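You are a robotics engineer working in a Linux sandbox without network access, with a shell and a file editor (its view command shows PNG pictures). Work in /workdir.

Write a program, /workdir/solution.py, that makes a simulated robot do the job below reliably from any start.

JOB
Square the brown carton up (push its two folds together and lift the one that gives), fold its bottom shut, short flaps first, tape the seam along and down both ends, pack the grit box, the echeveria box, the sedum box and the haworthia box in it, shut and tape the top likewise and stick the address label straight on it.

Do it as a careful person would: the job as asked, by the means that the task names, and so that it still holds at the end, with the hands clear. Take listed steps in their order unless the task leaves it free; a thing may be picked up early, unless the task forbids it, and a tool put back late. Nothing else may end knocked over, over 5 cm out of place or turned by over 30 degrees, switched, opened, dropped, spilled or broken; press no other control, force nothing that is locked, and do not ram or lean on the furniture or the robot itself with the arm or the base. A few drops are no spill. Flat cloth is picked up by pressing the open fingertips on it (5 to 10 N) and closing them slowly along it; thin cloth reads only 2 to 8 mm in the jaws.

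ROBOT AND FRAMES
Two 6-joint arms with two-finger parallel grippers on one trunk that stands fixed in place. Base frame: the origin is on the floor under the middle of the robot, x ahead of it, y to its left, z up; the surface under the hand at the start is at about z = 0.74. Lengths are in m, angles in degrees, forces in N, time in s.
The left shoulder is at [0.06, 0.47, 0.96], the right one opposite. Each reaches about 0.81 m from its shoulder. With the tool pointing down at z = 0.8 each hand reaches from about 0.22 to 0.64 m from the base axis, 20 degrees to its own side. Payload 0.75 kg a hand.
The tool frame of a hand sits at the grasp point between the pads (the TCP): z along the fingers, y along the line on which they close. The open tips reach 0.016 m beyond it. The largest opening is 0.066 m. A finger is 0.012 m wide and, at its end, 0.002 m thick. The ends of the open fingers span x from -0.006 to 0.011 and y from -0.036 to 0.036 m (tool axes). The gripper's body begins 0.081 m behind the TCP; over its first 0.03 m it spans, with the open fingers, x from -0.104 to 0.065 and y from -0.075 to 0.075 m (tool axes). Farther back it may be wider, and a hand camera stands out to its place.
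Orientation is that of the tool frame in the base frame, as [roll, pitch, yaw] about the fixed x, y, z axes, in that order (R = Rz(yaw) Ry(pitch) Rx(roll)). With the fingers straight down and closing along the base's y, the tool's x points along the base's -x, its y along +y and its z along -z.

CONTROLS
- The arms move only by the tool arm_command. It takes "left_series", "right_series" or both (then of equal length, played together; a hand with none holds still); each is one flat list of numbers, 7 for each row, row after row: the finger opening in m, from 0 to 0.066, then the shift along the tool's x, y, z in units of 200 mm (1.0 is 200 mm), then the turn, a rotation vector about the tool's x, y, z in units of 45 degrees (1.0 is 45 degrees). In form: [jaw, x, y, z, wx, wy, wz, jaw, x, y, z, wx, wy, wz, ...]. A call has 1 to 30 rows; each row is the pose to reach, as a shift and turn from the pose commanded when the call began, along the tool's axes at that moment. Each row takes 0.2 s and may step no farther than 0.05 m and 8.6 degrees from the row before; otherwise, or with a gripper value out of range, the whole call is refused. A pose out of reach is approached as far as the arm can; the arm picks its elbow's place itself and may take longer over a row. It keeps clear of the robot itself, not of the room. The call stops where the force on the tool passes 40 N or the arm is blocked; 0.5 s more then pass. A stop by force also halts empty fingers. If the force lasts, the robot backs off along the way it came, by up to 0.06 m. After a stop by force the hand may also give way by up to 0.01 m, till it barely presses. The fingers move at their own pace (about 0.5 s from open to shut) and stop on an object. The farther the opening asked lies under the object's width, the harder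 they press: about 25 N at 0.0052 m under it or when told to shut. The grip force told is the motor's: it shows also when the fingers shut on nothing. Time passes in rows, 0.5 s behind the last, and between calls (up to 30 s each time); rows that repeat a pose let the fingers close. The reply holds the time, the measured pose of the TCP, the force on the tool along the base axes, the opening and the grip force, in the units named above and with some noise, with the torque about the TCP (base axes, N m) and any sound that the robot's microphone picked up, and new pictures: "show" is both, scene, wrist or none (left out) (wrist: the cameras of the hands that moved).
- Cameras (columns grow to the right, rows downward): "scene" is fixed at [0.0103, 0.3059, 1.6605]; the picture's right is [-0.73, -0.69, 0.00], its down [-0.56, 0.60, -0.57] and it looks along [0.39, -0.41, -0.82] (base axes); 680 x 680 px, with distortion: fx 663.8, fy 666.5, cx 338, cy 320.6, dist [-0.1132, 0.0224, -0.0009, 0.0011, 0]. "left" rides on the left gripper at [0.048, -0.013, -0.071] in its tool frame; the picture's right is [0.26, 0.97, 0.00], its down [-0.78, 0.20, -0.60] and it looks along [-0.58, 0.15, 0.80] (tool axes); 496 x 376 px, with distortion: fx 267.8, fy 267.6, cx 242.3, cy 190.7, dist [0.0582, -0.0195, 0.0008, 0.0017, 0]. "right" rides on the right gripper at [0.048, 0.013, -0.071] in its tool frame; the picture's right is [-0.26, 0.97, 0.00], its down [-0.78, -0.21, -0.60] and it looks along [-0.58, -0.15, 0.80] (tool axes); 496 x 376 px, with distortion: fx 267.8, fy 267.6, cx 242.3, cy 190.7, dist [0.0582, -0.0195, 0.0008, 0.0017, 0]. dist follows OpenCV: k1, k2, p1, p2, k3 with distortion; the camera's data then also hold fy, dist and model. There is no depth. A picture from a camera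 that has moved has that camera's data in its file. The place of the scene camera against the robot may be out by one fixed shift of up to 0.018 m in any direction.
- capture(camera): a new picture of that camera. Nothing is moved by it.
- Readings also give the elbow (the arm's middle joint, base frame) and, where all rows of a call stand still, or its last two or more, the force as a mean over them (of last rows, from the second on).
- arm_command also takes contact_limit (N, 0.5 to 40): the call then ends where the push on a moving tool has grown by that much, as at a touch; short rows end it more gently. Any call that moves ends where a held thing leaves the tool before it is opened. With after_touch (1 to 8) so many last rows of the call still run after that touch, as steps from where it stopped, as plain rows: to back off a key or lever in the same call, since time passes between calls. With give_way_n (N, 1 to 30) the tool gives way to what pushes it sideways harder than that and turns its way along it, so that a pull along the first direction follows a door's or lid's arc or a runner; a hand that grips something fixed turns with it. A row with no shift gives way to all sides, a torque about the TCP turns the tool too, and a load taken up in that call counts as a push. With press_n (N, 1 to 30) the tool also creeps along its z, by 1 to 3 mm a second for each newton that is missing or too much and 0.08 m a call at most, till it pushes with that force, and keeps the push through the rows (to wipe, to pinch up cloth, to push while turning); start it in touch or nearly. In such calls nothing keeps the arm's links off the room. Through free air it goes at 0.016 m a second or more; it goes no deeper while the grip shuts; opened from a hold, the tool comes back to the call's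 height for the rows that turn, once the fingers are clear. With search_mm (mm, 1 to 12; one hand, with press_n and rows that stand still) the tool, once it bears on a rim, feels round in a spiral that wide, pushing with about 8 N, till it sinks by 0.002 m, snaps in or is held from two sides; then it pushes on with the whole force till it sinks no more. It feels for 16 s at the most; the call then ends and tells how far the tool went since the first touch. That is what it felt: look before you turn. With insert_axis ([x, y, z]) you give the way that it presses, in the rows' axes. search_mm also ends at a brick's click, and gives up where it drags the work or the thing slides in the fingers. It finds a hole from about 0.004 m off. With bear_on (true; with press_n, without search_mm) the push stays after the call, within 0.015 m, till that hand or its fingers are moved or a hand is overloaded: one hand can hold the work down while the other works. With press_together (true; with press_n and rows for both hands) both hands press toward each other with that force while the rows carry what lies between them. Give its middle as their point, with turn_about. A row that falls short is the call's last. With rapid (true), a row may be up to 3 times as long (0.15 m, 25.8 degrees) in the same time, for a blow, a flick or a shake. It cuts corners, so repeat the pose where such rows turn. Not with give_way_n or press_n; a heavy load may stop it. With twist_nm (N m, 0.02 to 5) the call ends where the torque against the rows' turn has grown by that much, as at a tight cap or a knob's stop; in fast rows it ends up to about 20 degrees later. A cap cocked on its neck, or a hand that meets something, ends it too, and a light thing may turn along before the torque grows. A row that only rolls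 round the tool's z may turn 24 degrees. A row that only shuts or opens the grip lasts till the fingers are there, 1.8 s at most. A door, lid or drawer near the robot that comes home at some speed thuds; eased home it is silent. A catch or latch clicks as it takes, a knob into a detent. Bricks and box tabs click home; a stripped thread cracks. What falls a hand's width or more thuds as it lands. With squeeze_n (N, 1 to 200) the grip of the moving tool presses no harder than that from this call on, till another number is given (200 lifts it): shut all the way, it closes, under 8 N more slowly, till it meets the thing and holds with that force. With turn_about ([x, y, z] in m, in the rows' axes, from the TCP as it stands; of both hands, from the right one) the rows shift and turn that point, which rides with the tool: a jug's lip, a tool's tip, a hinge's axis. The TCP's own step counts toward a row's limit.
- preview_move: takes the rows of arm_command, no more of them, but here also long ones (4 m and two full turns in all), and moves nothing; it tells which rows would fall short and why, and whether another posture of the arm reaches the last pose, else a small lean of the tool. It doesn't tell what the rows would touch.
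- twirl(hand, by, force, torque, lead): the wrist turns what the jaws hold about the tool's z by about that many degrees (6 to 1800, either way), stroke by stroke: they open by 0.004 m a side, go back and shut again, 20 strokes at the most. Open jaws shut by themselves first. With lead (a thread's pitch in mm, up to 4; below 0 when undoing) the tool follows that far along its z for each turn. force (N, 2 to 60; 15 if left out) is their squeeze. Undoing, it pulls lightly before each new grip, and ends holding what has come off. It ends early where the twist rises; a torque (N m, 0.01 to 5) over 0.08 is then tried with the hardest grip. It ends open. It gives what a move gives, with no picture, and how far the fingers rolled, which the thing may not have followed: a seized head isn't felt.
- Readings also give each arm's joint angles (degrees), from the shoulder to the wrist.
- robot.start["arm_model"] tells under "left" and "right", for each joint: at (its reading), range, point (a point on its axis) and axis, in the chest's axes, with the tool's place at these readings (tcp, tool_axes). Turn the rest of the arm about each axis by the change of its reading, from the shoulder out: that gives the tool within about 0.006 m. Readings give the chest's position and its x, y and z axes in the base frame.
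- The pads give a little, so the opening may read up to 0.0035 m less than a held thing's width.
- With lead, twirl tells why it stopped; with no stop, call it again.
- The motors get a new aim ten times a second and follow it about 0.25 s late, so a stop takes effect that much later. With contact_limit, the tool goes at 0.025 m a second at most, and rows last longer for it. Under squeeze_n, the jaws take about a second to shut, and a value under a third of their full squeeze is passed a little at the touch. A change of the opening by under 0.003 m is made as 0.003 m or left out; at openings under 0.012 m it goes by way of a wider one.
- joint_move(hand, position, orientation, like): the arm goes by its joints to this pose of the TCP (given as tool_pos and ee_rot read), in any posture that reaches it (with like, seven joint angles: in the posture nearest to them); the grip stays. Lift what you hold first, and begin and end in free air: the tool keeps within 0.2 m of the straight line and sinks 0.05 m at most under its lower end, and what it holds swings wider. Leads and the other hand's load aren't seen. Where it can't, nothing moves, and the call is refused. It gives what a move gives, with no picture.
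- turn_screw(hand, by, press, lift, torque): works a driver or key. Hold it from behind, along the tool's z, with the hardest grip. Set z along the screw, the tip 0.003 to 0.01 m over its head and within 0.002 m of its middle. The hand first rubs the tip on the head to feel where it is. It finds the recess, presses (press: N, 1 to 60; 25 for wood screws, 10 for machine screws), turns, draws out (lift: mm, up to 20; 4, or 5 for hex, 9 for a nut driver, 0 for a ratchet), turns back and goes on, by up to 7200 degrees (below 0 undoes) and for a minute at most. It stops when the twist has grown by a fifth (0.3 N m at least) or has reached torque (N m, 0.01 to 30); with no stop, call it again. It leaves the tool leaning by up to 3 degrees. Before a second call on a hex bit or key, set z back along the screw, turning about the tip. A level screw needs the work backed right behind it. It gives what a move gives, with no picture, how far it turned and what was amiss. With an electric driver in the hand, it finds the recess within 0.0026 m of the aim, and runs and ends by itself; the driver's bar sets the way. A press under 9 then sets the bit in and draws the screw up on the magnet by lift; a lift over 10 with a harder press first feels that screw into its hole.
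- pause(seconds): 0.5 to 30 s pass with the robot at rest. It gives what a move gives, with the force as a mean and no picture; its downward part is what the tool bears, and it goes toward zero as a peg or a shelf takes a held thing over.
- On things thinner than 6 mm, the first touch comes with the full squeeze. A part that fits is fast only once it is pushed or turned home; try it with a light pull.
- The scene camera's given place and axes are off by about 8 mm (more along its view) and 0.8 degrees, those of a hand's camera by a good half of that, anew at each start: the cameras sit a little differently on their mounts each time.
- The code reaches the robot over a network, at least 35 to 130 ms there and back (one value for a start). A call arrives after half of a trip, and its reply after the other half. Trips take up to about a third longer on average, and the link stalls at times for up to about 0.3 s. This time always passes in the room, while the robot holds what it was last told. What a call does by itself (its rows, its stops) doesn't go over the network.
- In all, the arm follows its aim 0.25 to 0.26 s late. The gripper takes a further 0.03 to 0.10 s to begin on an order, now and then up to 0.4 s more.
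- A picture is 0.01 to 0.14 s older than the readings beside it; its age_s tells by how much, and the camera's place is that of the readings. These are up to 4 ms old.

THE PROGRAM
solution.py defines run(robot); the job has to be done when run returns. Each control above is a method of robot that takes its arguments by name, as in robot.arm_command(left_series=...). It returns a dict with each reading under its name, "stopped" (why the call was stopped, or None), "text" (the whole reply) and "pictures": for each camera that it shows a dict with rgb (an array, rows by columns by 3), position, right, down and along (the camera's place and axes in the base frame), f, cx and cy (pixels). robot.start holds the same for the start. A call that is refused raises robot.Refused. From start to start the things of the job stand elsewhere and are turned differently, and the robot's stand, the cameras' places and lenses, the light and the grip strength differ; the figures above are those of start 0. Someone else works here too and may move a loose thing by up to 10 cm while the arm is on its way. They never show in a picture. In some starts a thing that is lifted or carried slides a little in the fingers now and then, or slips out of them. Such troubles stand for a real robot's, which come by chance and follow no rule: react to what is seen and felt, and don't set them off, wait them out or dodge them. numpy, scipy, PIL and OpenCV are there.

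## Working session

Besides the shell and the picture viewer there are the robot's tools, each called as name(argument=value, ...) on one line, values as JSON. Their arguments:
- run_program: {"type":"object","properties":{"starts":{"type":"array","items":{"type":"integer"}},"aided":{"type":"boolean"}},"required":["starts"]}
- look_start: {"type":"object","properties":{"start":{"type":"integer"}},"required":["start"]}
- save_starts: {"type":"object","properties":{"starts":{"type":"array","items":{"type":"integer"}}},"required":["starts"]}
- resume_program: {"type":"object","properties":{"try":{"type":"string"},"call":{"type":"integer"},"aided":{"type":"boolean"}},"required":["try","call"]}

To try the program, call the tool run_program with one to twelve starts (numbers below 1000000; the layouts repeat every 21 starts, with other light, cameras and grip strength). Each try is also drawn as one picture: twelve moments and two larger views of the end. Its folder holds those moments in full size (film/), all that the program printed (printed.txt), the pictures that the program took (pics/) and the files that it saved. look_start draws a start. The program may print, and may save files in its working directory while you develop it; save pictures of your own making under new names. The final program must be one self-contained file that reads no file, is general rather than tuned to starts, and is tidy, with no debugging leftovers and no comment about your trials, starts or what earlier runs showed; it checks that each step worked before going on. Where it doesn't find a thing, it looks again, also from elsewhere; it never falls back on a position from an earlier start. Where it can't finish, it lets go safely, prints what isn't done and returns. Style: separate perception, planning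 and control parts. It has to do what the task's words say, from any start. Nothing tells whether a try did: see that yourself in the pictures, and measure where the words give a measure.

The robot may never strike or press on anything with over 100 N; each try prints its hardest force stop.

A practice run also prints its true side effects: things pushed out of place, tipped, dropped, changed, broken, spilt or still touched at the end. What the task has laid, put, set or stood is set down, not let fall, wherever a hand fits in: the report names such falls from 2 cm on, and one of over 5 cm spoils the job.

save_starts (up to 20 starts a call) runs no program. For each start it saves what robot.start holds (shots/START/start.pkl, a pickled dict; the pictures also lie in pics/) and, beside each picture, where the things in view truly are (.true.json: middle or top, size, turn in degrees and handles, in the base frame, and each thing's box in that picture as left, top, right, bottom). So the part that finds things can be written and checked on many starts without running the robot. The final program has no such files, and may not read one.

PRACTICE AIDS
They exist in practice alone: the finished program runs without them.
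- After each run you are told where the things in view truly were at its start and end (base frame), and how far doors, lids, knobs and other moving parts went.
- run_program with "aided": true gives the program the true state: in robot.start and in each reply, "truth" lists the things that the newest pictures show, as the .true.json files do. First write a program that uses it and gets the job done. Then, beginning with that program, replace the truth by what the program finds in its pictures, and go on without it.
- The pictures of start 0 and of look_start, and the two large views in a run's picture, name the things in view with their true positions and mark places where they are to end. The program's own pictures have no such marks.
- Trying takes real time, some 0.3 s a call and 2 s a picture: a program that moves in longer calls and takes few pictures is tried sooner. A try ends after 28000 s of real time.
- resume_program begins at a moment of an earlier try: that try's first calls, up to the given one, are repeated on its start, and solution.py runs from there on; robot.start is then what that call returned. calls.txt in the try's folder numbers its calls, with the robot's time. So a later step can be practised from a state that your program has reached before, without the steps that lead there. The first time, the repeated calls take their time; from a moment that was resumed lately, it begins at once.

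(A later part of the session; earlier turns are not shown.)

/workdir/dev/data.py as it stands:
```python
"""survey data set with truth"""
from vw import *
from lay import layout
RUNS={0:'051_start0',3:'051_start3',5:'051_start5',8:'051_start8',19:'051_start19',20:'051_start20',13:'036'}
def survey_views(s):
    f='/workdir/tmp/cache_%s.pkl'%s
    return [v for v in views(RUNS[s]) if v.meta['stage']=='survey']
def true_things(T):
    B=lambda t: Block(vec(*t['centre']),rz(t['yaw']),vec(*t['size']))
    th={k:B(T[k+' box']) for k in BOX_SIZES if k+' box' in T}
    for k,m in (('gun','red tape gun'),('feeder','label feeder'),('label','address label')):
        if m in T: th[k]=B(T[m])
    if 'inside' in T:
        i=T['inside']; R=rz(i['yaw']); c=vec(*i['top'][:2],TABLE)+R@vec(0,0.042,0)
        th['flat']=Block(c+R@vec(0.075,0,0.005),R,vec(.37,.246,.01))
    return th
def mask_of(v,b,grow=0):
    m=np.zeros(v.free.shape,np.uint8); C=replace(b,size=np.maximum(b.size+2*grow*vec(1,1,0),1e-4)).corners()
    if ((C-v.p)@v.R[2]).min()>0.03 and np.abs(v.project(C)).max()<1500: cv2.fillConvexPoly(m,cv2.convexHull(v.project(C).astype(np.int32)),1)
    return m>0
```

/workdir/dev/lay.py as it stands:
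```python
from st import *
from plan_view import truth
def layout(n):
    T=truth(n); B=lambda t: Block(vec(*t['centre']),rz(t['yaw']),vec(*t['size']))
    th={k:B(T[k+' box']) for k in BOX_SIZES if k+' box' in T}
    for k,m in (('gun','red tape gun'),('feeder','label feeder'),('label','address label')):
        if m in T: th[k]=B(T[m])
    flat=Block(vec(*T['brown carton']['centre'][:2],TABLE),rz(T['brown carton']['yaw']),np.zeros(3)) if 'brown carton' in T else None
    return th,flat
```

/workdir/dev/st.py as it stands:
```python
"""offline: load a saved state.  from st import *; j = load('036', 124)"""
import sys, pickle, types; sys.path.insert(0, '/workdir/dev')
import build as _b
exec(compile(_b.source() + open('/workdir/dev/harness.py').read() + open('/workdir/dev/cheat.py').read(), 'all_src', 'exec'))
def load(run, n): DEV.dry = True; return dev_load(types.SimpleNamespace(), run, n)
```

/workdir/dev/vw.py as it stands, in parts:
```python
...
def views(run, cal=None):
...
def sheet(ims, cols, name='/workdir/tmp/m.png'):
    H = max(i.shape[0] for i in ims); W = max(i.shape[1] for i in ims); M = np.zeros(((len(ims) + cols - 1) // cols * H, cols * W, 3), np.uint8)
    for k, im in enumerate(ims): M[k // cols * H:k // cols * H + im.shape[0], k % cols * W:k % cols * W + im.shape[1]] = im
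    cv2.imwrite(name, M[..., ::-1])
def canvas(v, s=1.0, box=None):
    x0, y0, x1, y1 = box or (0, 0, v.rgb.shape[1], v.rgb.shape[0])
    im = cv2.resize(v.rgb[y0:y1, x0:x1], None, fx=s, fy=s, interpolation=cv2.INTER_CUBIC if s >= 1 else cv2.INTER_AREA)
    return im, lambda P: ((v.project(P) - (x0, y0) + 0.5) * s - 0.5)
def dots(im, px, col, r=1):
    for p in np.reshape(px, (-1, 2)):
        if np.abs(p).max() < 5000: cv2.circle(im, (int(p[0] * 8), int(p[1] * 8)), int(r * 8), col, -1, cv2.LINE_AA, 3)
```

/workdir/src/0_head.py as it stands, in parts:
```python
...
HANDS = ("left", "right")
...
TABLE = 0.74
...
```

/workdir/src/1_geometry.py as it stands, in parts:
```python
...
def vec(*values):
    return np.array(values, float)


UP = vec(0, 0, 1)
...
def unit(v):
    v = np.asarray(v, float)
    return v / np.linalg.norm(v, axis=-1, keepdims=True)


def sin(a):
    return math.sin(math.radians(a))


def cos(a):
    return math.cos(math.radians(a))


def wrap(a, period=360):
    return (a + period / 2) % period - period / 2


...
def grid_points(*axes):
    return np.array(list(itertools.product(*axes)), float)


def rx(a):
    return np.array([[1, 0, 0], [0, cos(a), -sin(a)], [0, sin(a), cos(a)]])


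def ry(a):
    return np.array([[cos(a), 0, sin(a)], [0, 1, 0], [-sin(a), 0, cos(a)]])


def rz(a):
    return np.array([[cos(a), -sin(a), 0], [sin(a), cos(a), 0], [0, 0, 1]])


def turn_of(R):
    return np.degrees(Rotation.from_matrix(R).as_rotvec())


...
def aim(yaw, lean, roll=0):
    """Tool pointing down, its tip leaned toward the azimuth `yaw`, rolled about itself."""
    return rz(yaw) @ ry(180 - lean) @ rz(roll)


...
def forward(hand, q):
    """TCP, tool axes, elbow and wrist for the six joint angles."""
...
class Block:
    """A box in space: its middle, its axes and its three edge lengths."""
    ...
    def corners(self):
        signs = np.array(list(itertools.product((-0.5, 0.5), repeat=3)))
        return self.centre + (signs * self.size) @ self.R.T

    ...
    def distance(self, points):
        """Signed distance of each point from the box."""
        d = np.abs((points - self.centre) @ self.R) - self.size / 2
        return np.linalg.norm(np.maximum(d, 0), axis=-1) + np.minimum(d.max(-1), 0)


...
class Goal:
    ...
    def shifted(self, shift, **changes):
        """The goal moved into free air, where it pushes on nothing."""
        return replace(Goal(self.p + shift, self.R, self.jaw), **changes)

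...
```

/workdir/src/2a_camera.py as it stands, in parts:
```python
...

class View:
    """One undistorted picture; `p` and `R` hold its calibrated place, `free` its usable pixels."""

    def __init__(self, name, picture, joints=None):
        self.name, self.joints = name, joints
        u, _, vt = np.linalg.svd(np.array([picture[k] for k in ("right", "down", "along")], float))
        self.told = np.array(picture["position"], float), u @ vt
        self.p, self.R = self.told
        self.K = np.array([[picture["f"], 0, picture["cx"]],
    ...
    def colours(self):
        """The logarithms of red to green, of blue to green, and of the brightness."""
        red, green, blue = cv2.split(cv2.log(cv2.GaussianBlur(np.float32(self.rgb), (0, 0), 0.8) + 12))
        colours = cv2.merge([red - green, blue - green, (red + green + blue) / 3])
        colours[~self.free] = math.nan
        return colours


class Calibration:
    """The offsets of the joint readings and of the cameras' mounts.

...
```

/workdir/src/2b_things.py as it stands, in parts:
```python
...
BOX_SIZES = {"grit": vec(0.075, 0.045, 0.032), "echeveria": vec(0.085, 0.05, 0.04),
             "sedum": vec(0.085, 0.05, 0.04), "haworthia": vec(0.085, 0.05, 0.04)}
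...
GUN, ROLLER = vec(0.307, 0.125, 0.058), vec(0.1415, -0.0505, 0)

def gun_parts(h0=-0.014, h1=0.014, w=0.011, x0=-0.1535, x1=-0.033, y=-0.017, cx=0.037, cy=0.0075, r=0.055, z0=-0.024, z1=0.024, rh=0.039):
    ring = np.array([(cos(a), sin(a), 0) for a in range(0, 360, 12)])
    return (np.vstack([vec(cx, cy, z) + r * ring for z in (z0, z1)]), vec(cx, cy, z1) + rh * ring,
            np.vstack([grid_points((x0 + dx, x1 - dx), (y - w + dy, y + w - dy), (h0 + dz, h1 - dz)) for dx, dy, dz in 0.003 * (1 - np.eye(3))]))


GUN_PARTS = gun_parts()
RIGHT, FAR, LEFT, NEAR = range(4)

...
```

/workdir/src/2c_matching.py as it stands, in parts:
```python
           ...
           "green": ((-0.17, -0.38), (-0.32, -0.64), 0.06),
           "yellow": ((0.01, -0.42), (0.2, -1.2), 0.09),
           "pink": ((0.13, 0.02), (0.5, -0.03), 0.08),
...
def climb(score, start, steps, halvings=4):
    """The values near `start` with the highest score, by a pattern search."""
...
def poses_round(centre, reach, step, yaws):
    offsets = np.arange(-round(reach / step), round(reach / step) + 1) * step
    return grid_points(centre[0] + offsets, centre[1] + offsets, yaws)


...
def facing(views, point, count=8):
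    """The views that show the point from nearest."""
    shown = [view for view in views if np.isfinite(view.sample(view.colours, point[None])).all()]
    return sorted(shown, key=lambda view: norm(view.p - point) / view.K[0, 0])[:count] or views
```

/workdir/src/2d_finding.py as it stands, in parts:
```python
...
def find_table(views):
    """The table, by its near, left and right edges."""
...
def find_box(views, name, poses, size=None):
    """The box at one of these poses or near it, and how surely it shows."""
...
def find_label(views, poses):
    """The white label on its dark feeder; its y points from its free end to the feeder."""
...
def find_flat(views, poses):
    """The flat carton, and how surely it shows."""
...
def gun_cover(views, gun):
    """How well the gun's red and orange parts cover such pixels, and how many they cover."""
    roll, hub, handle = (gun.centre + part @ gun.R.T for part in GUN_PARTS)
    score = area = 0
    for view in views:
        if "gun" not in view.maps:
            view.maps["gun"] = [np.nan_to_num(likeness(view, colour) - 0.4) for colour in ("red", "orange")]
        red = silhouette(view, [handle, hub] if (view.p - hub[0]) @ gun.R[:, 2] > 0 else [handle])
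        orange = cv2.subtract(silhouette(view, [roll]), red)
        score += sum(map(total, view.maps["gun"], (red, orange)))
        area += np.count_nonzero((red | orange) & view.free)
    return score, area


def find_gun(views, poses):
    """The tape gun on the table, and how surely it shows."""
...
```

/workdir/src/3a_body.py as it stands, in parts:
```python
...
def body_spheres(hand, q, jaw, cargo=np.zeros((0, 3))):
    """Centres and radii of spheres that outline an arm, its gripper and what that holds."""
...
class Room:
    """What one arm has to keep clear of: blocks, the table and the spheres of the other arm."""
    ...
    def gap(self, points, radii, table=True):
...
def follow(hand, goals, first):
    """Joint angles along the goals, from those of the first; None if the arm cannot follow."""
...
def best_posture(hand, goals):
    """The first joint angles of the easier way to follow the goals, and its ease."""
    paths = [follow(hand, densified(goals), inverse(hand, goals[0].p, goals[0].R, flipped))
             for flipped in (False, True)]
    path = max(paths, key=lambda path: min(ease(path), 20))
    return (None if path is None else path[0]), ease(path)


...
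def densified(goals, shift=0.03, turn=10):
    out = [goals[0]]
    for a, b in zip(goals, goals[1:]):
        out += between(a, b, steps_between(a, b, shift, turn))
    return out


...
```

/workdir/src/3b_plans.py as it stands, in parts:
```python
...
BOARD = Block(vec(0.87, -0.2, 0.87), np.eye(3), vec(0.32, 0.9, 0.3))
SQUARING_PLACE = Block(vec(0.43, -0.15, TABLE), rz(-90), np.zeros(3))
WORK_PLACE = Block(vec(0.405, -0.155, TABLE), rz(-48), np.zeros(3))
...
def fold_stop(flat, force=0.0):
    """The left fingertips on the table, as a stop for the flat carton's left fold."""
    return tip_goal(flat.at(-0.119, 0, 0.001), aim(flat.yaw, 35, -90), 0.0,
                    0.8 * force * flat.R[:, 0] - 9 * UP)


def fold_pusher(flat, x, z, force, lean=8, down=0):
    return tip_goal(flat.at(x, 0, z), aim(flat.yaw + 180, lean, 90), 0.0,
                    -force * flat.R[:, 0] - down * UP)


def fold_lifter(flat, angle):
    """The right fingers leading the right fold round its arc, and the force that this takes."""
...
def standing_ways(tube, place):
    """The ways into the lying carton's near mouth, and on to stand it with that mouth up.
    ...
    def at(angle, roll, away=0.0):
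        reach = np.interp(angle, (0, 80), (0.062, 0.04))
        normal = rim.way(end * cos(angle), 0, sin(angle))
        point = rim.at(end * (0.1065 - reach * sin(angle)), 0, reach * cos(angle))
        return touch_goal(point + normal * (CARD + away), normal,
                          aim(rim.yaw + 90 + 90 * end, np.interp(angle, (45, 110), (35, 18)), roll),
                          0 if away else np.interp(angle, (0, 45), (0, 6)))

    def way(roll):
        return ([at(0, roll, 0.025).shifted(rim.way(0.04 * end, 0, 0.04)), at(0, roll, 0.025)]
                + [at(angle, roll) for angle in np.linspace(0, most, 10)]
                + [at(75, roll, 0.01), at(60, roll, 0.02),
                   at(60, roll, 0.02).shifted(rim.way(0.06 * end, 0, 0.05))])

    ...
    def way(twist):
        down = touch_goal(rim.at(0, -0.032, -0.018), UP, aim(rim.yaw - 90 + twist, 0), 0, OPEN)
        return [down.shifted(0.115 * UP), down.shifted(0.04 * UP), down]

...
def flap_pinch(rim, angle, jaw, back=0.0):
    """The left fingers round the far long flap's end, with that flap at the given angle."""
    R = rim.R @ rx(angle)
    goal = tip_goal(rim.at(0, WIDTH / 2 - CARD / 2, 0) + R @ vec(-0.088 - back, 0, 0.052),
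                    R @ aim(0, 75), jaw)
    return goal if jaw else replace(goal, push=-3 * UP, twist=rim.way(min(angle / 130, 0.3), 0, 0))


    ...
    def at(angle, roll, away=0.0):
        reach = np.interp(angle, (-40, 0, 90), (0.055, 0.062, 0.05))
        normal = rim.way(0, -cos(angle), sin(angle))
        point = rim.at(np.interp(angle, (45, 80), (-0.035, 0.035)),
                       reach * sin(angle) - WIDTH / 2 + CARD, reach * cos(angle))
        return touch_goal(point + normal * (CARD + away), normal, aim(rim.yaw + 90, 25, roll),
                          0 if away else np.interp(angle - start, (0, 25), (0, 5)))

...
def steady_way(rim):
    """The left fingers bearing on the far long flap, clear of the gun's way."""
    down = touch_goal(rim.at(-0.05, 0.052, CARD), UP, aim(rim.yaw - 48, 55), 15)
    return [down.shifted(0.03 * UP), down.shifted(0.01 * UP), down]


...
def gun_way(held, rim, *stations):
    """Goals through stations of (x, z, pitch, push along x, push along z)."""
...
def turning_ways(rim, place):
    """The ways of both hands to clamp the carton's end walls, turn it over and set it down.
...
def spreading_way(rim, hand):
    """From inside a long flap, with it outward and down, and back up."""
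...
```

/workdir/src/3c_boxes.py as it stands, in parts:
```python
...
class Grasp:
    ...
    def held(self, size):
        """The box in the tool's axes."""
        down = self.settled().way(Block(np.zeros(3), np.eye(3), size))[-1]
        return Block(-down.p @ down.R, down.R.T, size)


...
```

```bash
cd /workdir; python3 - <<'E'
s=open('src/2a_camera.py').read()
s=s.replace('''        """The logarithms of red to green, of blue to green, and of the brightness."""''','''        """The logarithms of red to green, of blue to green, and of the brightness.
        The colour cast is taken out by means of the table."""''')
s=s.replace('''        colours[~self.free] = math.nan
''','''        colours[~self.free] = math.nan
        cast = (colours[::3, ::3, :2] - TABLE_COLOUR).reshape(-1, 2)
        cast = cast[(np.abs(cast) < (0.075, 0.11)).all(1)]
        if len(cast) > 500:
            colours[..., :2] -= np.median(cast, 0)
''')
s=s.replace('class View:','TABLE_COLOUR = vec(-0.09, -0.2)\n\n\nclass View:'); open('src/2a_camera.py','w').write(s)
E
cat >> dev/data.py <<'E'
def gauge(found,true):
    A=np.array([complex(*found[k].centre[:2]) for k in found]); B=np.array([complex(*true[k].centre[:2]) for k in found])
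    r=((A-A.mean())*np.conj(B-B.mean())).sum(); r/=abs(r); a=math.degrees(np.angle(r))
    def to(b): z=(complex(*b.centre[:2])-B.mean())*r+A.mean(); return Block(vec(z.real,z.imag,b.centre[2]),rz(a)@b.R,b.size)
    return to,(A.mean()-B.mean())*1000,a
def err(b,t,per=180): return '%s%+.1f'%(np.round((b.centre-t.centre)@t.R*1000,1)[:2],wrap(b.yaw-t.yaw,per))
E
cat > tmp/a.py <<'E'
from data import *
import time
ALL={}
for s in RUNS:
    V=survey_views(s); th=true_things(V[-1].meta['truth']); F={}; C={}
    tb=find_table(V)
    F['flat'],C['flat']=find_flat(V,grid_points(np.arange(.3,.65,.015),np.arange(-.4,0,.015),np.arange(-170,10,7.5)))
    F['gun'],C['gun']=find_gun(V,grid_points(np.arange(.3,.7,.012),np.arange(-.7,-.3,.012),np.arange(-60,90,7.5)))
    F['label'],C['label']=find_label(V,grid_points(np.arange(.45,.75,.008),np.arange(-.1,.35,.008),np.arange(-150,-30,10)))
    for k in BOX_SIZES:
        P=grid_points(np.arange(.25,.68,.008),np.arange(-.15,.45,.008),np.arange(0,180,15))
        P=P[(th['feeder'].distance(np.c_[P[:,:2],0*P[:,0]+.76])>.015)&(tb.distance(np.c_[P[:,:2],0*P[:,0]+.5])<0)]
        F[k],*C[k]=find_box(V,k,P)
    to,sh,a=gauge({k:F[k] for k in F if k!='gun'},th); ALL[s]={k:to(b) for k,b in th.items()}
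    print(s,'table',tb.corners().min(0)[:2],tb.corners().max(0)[1].round(3),'gauge',np.round(sh,1),round(a,2)); print('  ',*['%s %s %s'%(k[:4],err(F[k],to(th[k])),np.round(C[k],2)) for k in F],sep='; ')
pickle.dump({s:{k:(b.centre,b.R,b.size) for k,b in t.items()} for s,t in ALL.items()},open('/workdir/tmp/gauged.pkl','wb'))
E
time ./py tmp/a.py
```

```text
0 table [ 0.285 -0.78 ] 0.42 gauge (-5.3-0.7j) 0.2
  ; flat [1.2 0.3]-0.6 1.0; gun [1.1 1.6]+0.5 0.72; labe [ 0.5 -0.6]+0.0 0.67; grit [0.3 0.1]+0.4 [0.56 0.88]; eche [-1.1  0.9]-0.2 [0.52 0.81]; sedu [-0.3 -0.5]-0.3 [0.63 0.59]; hawo [ 0.3 -0.3]+0.5 [0.6  0.86]
3 table [ 0.245 -0.725] 0.475 gauge (-3.9+3.5j) 0.35
  ; flat [1.1 0.4]+0.8 1.0; gun [3.2 2. ]+1.2 0.65; labe [ 0.1 -0.8]+0.7 0.69; grit [0.6 0.6]+0.7 [0.56 0.84]; eche [-0.3  0.2]+0.5 [0.6  0.69]; sedu [-0.2 -0.6]-0.2 [0.62 0.55]; hawo [-0.8 -0.5]-0.6 [0.57 0.82]
5 table [ 0.295 -0.78 ] 0.42 gauge (-1.6-2.5j) 0.22
  ; flat [2.5 0.5]+0.4 0.99; gun [2.  2.3]+1.3 0.55; labe [-0.2  0.1]+0.5 0.64; grit [0.5 0.2]-0.3 [0.5  0.81]; eche [-1.4  0.6]+0.5 [0.51 0.48]; sedu [0.6 0.5]-0.1 [0.51 0.09]; hawo [-0.2 -0.7]-0.7 [0.63 0.86]
8 table [ 0.295 -0.775] 0.425 gauge (-0.6+2.8j) 0.55
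  ; flat [2.8 0.5]-0.3 0.99; gun [0.8 1.4]+1.2 0.6; labe [ 0.2 -0.7]-0.5 0.63; grit [0.5 0.6]+1.2 [0.5  0.79]; eche [-0.  1.]-0.5 [0.57 0.41]; sedu [-0.4 -1. ]-0.0 [0.57 0.08]; hawo [-0.7 -0.5]-0.7 [0.54 0.31]
19 table [ 0.295 -0.825] 0.37 gauge (-3.2+0.5j) 0.07
  ; flat [ 0.5 -0.1]+0.6 0.99; gun [1.2 1.1]+0.9 0.67; labe [-0.3 -0.6]-0.1 0.66; grit [-0.3  0.3]+0.1 [0.55 0.72]; eche [0.5 0.3]+0.1 [0.56 0.75]; sedu [ 0.5 -0.4]-0.2 [0.53 0.69]; hawo [0.1 0.2]-0.1 [0.64 0.69]
20 table [ 0.295 -0.785] 0.415 gauge (5.6-4.7j) -0.65
  ; flat [-0.1  0.2]+0.1 0.98; gun [4.8 3.1]+1.6 0.72; labe [-0.1 -0.6]-0.1 0.65; grit [0.4 0.4]-0.4 [0.58 0.49]; eche [-0.2 -0.4]-0.2 [0.6  0.82]; sedu [-0.2  1.7]+0.1 [0.63 0.8 ]; hawo [-0.6  1.1]-0.1 [0.63 0.84]
13 table [ 0.245 -0.775] 0.37 gauge (1.8-4.1j) -0.38
  ; flat [ 0.2 -0.5]-0.1 0.98; gun [0.5 0.6]+0.9 0.75; labe [-0.6 -0.5]-0.4 0.63; grit [-1.1 -0.1]-0.2 [0.57 0.44]; eche [0.7 1.1]-0.2 [0.62 0.52]; sedu [-2.5 -0.3]-0.2 [0.62 0.8 ]; hawo [-0.5 -1.6]-0.1 [0.59 0.73]
real	0m46.541s
user	0m42.171s
sys	0m2.413s
```

```bash
cd /workdir; cat > tmp/a.py <<'E'
from data import *
import st
G=pickle.load(open('/workdir/tmp/gauged.pkl','rb')); D=[]
for s in RUNS:
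    V=survey_views(s); g=Block(*G[s]['gun']); D.append((facing(V,g.centre,3),g))
names='h0 h1 w x0 x1 y cx cy r z0 z1 rh'.split(); x0=np.array(gun_parts.__defaults__)
def sc(x):
    st.GUN_PARTS=gun_parts(*x); return sum(gun_cover(V,g)[0] for V,g in D)
x=climb(sc,x0,[.002]*12,3); print(dict(zip(names,x.round(4))),sc(x0),sc(x))
for V,g in D: print(err(find_gun(V,poses_round(g.centre+.004,.024,.012,g.yaw+np.arange(-12,13,7.5)))[0],g,360),end=' ')
ims=[]
for run in ('050','043','042','041','040'):
    for v in views(run):
        if v.name=='right' and v.meta['stage']=='take_gun':
            p,R=forward('right',v.q['right'])[:2]; A=aim(0,49.5,180).T
            def gun(x): T=A@ry(x[3])@rz(x[4])@rx(x[5]); return Block(p+R@T@(vec(.046,.015,0)+x[:3]),R@T,GUN)
            t=v.meta['truth']['red tape gun']; c,h=((vec(*k)-p)@R for k in (t['centre'],t['handles'][0])); u=unit(c-h); z=unit(np.cross(u,vec(0,-1,0))); T=np.column_stack([u,np.cross(z,u),z])@rz(-10.3)
            print('\n',run,'true roller',np.round((c+T@ROLLER)*1000),turn_of(A.T@T).round(1))
            for free in (4,6):
                y=climb(lambda y:gun_cover([v],gun(np.r_[y,0,0][:6]))[0],np.zeros(free),[.004,.002,.003,3,2,2][:free]); g=gun(np.r_[y,0,0][:6]); a,b=gun_cover([v],g)
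                print('   fit',y.round(4),np.round((g.at(*ROLLER)-p)@R*1000),'%.2f'%(a/.6/b))
            im,f=canvas(v,1.2)
            for P in st.GUN_PARTS: dots(im,f(g.centre+P@g.R.T),(0,255,255),1.5)
            ims.append(im)
sheet(ims[:3],3)
E
time ./py tmp/a.py
```

```text
{'h0': np.float64(-0.0193), 'h1': np.float64(0.0165), 'w': np.float64(0.009), 'x0': np.float64(-0.1515), 'x1': np.float64(-0.019), 'y': np.float64(-0.017), 'cx': np.float64(0.037), 'cy': np.float64(0.0095), 'r': np.float64(0.054), 'z0': np.float64(-0.018), 'z1': np.float64(0.024), 'rh': np.float64(0.0362)} 68543.47798615694 76633.75813637674
[-0.7  0.6]+0.5 [ 1.5 -0.3]+0.2 [-0.1  0.3]+0.2 [-1.3  0.1]-0.5 [-0.3 -0.8]+0.2 [2.9 2.1]+0.0 [-1.3 -0.3]+0.0 
 050 true roller [114.  38. 148.] [0.  2.4 0.1]
   fit [-0.0002  0.0008  0.003   2.25  ] [118.  35. 145.] 0.75
   fit [-0.001   0.0028  0.0009 -0.1875 -1.5     2.25  ] [121.  38. 141.] 0.79

 040 true roller [115.  37. 139.] [-0.  -0.2  0.3]
   fit [-0.006   0.0015  0.     -1.5   ] [121.  34. 135.] 0.79
   fit [-0.0083  0.0012  0.0019 -2.0625 -1.625  -1.375 ] [123.  39. 129.] 0.79
real	0m14.713s
user	0m12.945s
sys	0m1.662s
```

View /workdir/tmp/m.png

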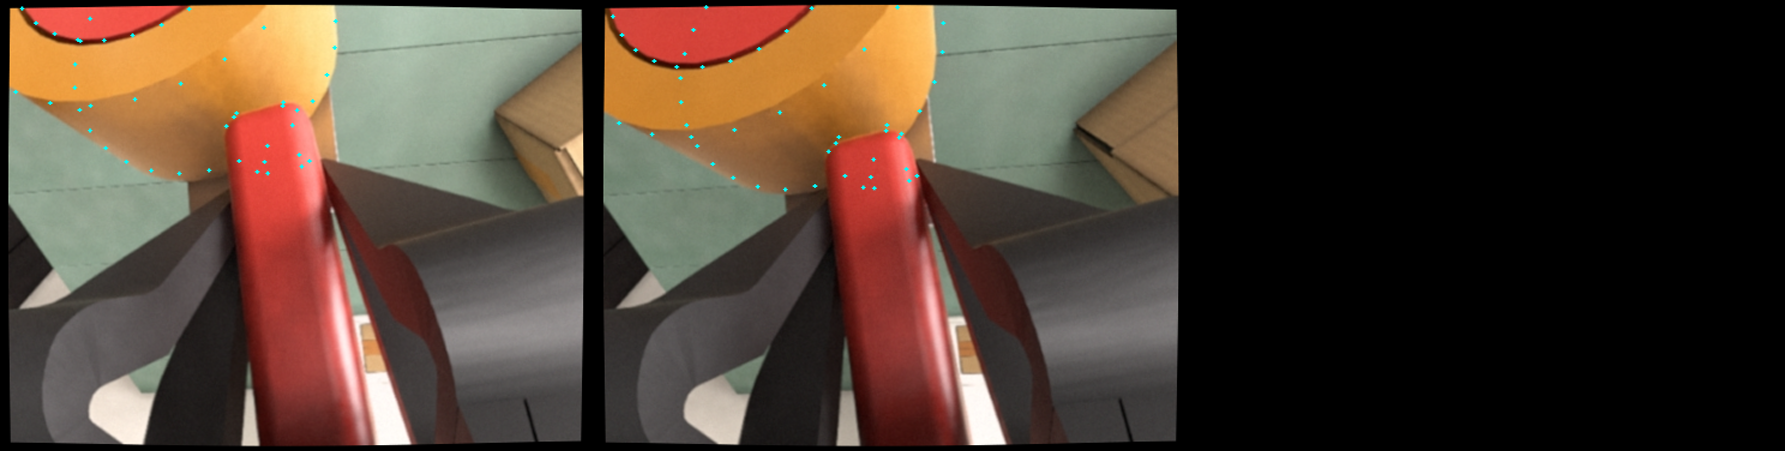

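```bash
cd /workdir; python3 - <<'E'
s=open('src/2b_things.py').read()
a=s.index('def gun_parts('); b=s.index('RIGHT, FAR')
s=s[:a].rstrip()+'''
RING = np.array([(cos(a), sin(a), 0) for a in range(0, 360, 12)])
GUN_ROLL = np.vstack([vec(0.037, 0.0092, z) + 0.054 * RING for z in (-0.019, 0.024)])
GUN_HUB = vec(0.037, 0.0092, 0.024) + 0.0362 * RING
GUN_HANDLE = np.vstack([Block(vec(-0.0853, -0.017, -0.0014), np.eye(3),
                              vec(0.1265, 0.013, 0.03) + 0.006 * axis).corners()
                        for axis in np.eye(3)])
'''+s[b:]
open('src/2b_things.py','w').write(s)
s=open('src/2d_finding.py').read().replace("for part in GUN_PARTS)","for part in (GUN_ROLL, GUN_HUB, GUN_HANDLE))"); open('src/2d_finding.py','w').write(s)
s=open('src/2c_matching.py').read().replace('"yellow": ((0.01, -0.42), (0.2, -1.2), 0.09)','"yellow": ((-0.01, -0.29), (0.15, -1.2), 0.075)'); open('src/2c_matching.py','w').write(s)
E
cat > tmp/a.py <<'E'
from data import *
def swept(hand,way,cargo=np.zeros((0,3))):
    q,e=best_posture(hand,way); path=follow(hand,densified(way),q)
    S=[body_spheres(hand,q,way[0].jaw,cargo) for q in path]; P=np.vstack([s[0] for s in S]); r=np.concatenate([s[1] for s in S]); P[:,2]-=r
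    return P,e
lo,hi=Block(WORK_PLACE.at(0,0,.1),WORK_PLACE.R,0),Block(WORK_PLACE.at(0,0,.171),WORK_PLACE.R,0)
R=aim(0,49.5,180).T; held=Block(R@(ROLLER-vec(-.046,-.015,0)),R,0); cargo=(np.vstack([GUN_ROLL,GUN_HANDLE,ROLLER+.012*RING])-ROLLER)@R.T+held.centre
tw=turning_ways(hi,WORK_PLACE); flat=SQUARING_PLACE
tube=Block(flat.at(-.035,0,.078),flat.R@rz(-10)@rx(90),vec(.225,.156,.246))
W={'turn':[swept(h,[g for w in tw.values() for g in w[h]]) for h in HANDS],
 'tape':[swept('right',gun_way(held,lo,(.2,.03,0),(.16,-.05,-45),(.1255,-.05,-45),(.09,.036,10),(-.138,.0145,56),(-.1255,-.056,58),(-.1285,-.052,32),(-.155,-.04,30)),cargo)],
 'flaps':[swept('left',[flap_pinch(lo,a,.05,b) for a,b in ((-30,.07),(-30,0),(0,0),(30,0),(65,0),(42,.07))]),swept('left',steady_way(lo)),swept('left',spreading_way(lo,'left'))],
 'stop':[swept('left',[fold_stop(flat)]*2),swept('right',[fold_pusher(flat,.278,.001,0)]*2)],'stand':[swept('right',sum(standing_ways(tube,WORK_PLACE),[]))]}
f=lambda P: np.stack([(.45-P[...,1])*550,(.75-P[...,0])*550],-1); ims=[]
for k,L in W.items():
    im=np.full((340,600,3),255,np.uint8)
    for x in np.arange(.2,.8,.1): cv2.line(im,(0,int((.75-x)*550)),(600,int((.75-x)*550)),(200,200,200) if abs(x-.3)>.01 else (0,160,0))
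    for y in np.arange(-.6,.5,.1): cv2.line(im,(int((.45-y)*550),0),(int((.45-y)*550),600),(200,200,200) if abs(y)>.01 else (0,0,0))
    for P,e in L:
        for z,c in ((.1,(150,200,255)),(.075,(255,180,0)),(.052,(255,0,0))): dots(im,f(P[P[:,2]<TABLE+z]),c,1.5)
    cv2.polylines(im,[np.int32(f(np.array([lo.at(x*.11,y*.075,0) for x,y in ((1,1),(1,-1),(-1,-1),(-1,1))])))],True,(0,0,0))
    cv2.putText(im,k+' '+str([round(e) for _,e in L]),(3,14),0,.5,(255,0,0),1); ims.append(im)
sheet(ims,3)
for n in range(20):
    th,fl=layout(n); print(n,*['%s(%.2f,%.2f)'%(k[0],*b.centre[:2]) for k,b in th.items() if k!='label'],fl and (fl.centre[:2].round(2),round(fl.yaw)))
E
time ./py tmp/a.py
```

```text
0 g(0.45,0.25) e(0.40,0.09) s(0.33,0.28) h(0.53,0.12) f(0.67,0.07) (array([ 0.42, -0.15]), -58)
1 g(0.57,0.21) e(0.36,0.14) s(0.45,0.26) h(0.52,0.12) (array([ 0.4 , -0.05]), -82)
2 g(0.57,0.27) e(0.45,0.16) s(0.43,0.27) h(0.57,0.14) None
3 g(0.43,0.36) e(0.36,0.16) s(0.39,0.26) h(0.49,0.14) f(0.64,0.06) (array([ 0.45, -0.1 ]), -65)
4 g(0.43,0.21) e(0.40,0.08) s(0.50,0.06) h(0.55,0.28) None
5 g(0.53,0.25) e(0.35,0.06) s(0.40,0.20) h(0.53,0.09) f(0.66,0.12) None
6 g(0.58,0.19) e(0.37,0.16) s(0.47,0.26) h(0.50,0.05) None
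7 g(0.36,0.29) e(0.54,0.04) s(0.39,0.10) h(0.46,0.23) f(0.66,0.11) (array([ 0.5 , -0.14]), -78)
8 g(0.55,0.22) e(0.35,0.09) s(0.38,0.20) h(0.48,0.09) (array([ 0.48, -0.1 ]), -90)
9 g(0.59,0.19) e(0.42,0.09) s(0.44,0.26) h(0.52,0.10) f(0.66,0.07) (array([ 0.52, -0.14]), -85)
10 g(0.58,0.24) e(0.38,0.10) s(0.44,0.25) h(0.53,0.13) (array([ 0.44, -0.1 ]), -76)
11 g(0.46,0.15) e(0.35,0.09) s(0.39,0.27) h(0.48,0.03) (array([ 0.41, -0.13]), -96)
12 g(0.37,0.15) e(0.39,0.05) s(0.48,0.24) h(0.53,0.01) f(0.66,0.15) (array([ 0.49, -0.17]), -99)
13 g(0.61,-0.05) e(0.28,0.18) s(0.47,0.04) h(0.43,0.21) (array([ 0.43, -0.16]), -90)
14 g(0.45,0.19) e(0.42,0.08) s(0.34,0.21) h(0.55,0.10) (array([ 0.49, -0.09]), -94)
15 g(0.39,0.12) e(0.63,0.17) s(0.52,0.21) h(0.51,0.07) f(0.66,0.07) (array([ 0.48, -0.16]), -90)
16 g(0.46,0.21) e(0.40,0.09) s(0.58,0.23) h(0.54,0.08) (array([ 0.42, -0.11]), -94)
17 g(0.53,0.16) e(0.41,0.10) s(0.42,0.24) h(0.54,0.27) (array([ 0.47, -0.12]), -76)
18 g(0.29,0.31) e(0.35,0.15) s(0.48,0.32) h(0.50,0.22) (array([ 0.49, -0.03]), -74)
19 g(0.42,0.21) e(0.55,0.20) s(0.36,0.07) h(0.50,0.05) (array([ 0.48, -0.16]), -90)
real	0m0.826s
user	0m0.736s
sys	0m0.098s
```

View /workdir/tmp/m.png

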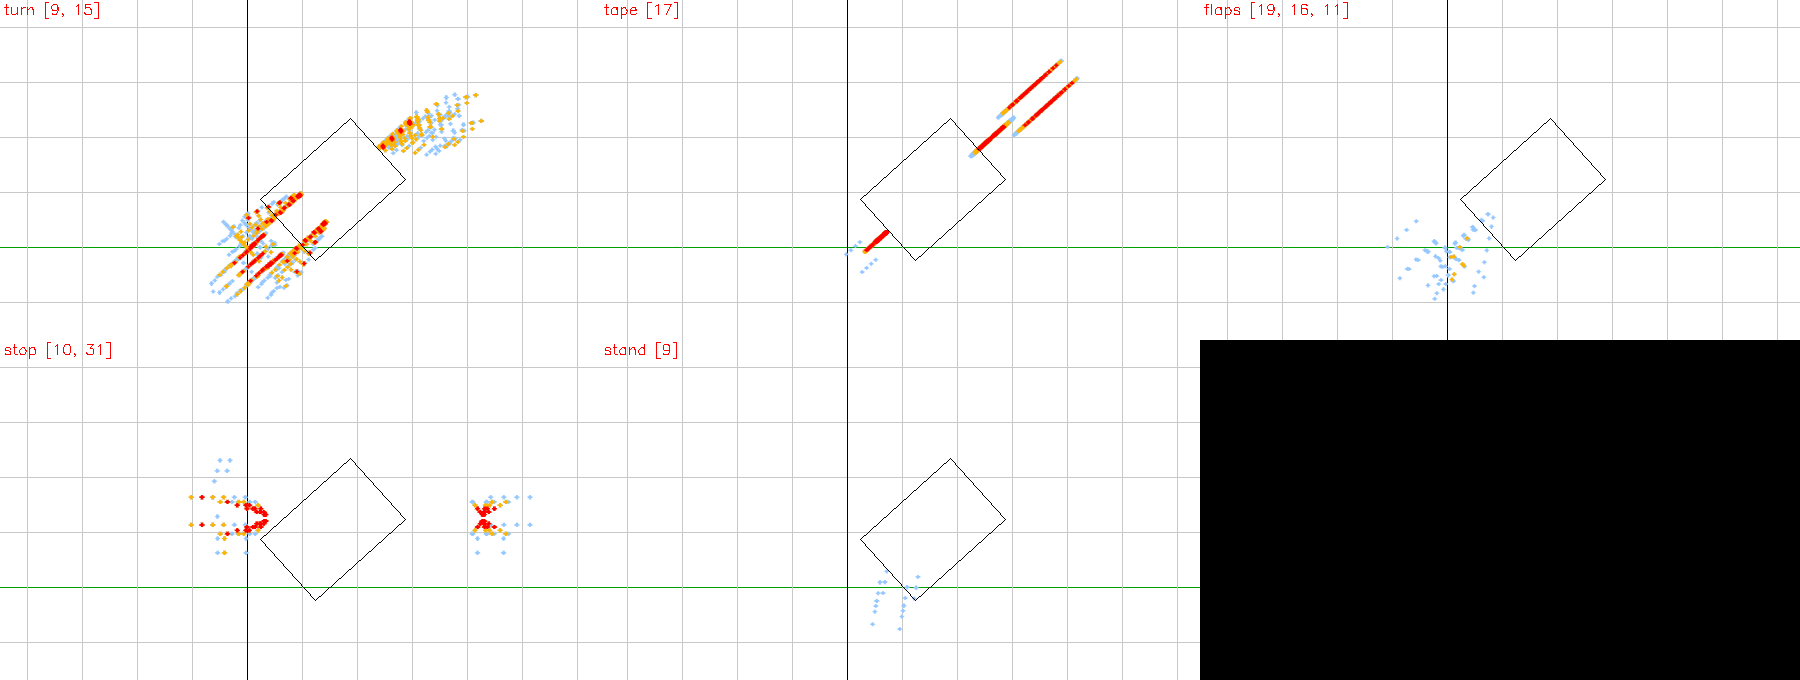

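```bash
cd /workdir; cat > tmp/a.py <<'E'
from data import *
room=Room([BOARD])
def feas(flat):
    angles = (6, 25, 48, 60, 70, 78, 84, 90,100,110,120,130,140)
    stop=fold_stop(flat); L=best_posture('left',[stop.shifted(.08*UP),stop])[1]
    b=fold_pusher(flat,.278,.001,0); R=best_posture('right',[b.shifted(.08*UP),b]+[fold_lifter(flat,a)[0] for a in angles])[1]
    S=[]
    for dx,dyaw in ((0,0),(-.035,-10)):
        tube=Block(flat.at(dx,0,.078),flat.R@rz(dyaw)@rx(90),vec(.225,.156,.246)); way=sum(standing_ways(tube,WORK_PLACE),[]); q,e=best_posture('right',way)
        g=min(room.gap(*body_spheres('right',q,.03)) for q in follow('right',densified(way),q)) if q is not None else -1
        S.append(min(e,g*1000))
    return L,R,min(S)
for yaw in (-100,-90,-75,-60):
    print('yaw',yaw,' y=-.21..-.03')
    for x in (.40,.43,.46,.49,.52):
        print(' ',x,*['%3.0f%4.0f%4.0f|'%tuple(np.clip(feas(Block(vec(x,y,TABLE),rz(yaw),0)),-9,99)) for y in np.arange(-.21,-.02,.03)])
E
time ./py tmp/a.py
```

```text
yaw -100  y=-.21..-.03
  0.4  -3  21   9|   4  20   9|   8  19   9|  12  17   9|  15  11   9|  18   1   4|  21  -9  -3|
  0.43  -9  25   9|  -2  22   9|   4  17   9|   8  12   9|  12   4   9|  15  -9   3|  17  -9  -5|
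  0.46  -9  21   9|  -9  17   9|  -3  12   9|   3   4   9|   7  -9   7|  10  -9   1|  13  -9  -7|
  0.49  -9  16   9|  -9  11   9|  -9   4   9|  -5  -9   9|   1  -9   5|   5  -9  -1|   8  -9  -9|
  0.52  -9   9   9|  -9   2   9|  -9  -9   9|  -9  -9   8|  -8  -9   3|  -2  -9  -4|   2  -9  -9|
yaw -90  y=-.21..-.03
  0.4   5  29   9|  10  27   9|  14  23   9|  17  18   9|  20  12   9|  23   4   9|  25  -9   8|
  0.43   1  27   9|   6  23   9|  10  19   9|  14  14   9|  17   7   9|  20  -9   9|  22  -9   6|
  0.46  -6  23   9|   1  19   9|   6  14   9|  10   7   9|  14  -6   9|  16  -9   9|  19  -9   5|
  0.49  -9  18   9|  -6  13   9|   1   7   9|   6  -4   9|   9  -9   9|  12  -9   8|  15  -9   3|
  0.52  -9  12   9|  -9   6   9|  -8  -9   9|  -1  -9   9|   4  -9   9|   8  -9   6|  11  -9   0|
yaw -75  y=-.21..-.03
  0.4  11  31   7|  14  30   7|  12  26   7|  10  21   7|  10  16   7|  10   9   7|  11  -4   7|
  0.43   8  27   9|  13  26   9|  15  22   9|  14  17   9|  13  11   9|  13   2   9|  14  -9   9|
  0.46   4  23   8|   9  22   9|  13  17   9|  17  12   9|  16   4   9|  16  -9   9|  16  -9   9|
  0.49  -1  18   7|   5  17   9|  10  12   9|  13   5   9|  17  -9   9|  19  -9   9|  19  -9   9|
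  0.52  -9  12   6|  -0  11   8|   5   5   9|  10  -9   9|  13  -9   9|  16  -9   9|  19  -9   9|
yaw -60  y=-.21..-.03
  0.4  12  21   2|   8  21   3|   4  20   5|  -0  20   6|  -4  19   6|  -3  13   6|  -2   5   6|
  0.43  10  16   1|  11  15   2|   6  15   4|   2  14   6|  -1  13   8|  -1   8   9|   0  -6   9|
  0.46   7   9   0|  12   9   2|   9   9   3|   5   8   5|   3   7   7|   1   1   8|   2  -9   9|
  0.49   3   1   1|   9   1   2|  13   0   3|   9  -1   3|   6  -3   5|   5  -9   6|   5  -9   7|
  0.52  -1  -9   1|   5  -9   0|  10  -9   1|  13  -9   1|  10  -9   3|   8  -9   4|   8  -9   6|
real	0m7.935s
user	0m8.041s
sys	0m0.032s
```

```bash
cd /workdir; cat > tmp/a.py <<'E'
from data import *
V=survey_views(5); v=V[0]
im=cv2.imread('/workdir/shots/3/pics/000_scene.png')[...,::-1]
best=[V[i].rgb for i in (15,16)]+[survey_views(3)[i].rgb for i in (15,16)]
sheet([cv2.resize(b[::-1,::-1],None,fx=1.8,fy=1.8,interpolation=cv2.INTER_CUBIC) for b in best],2)
E
./py tmp/a.py
```

```text
(no output)
```

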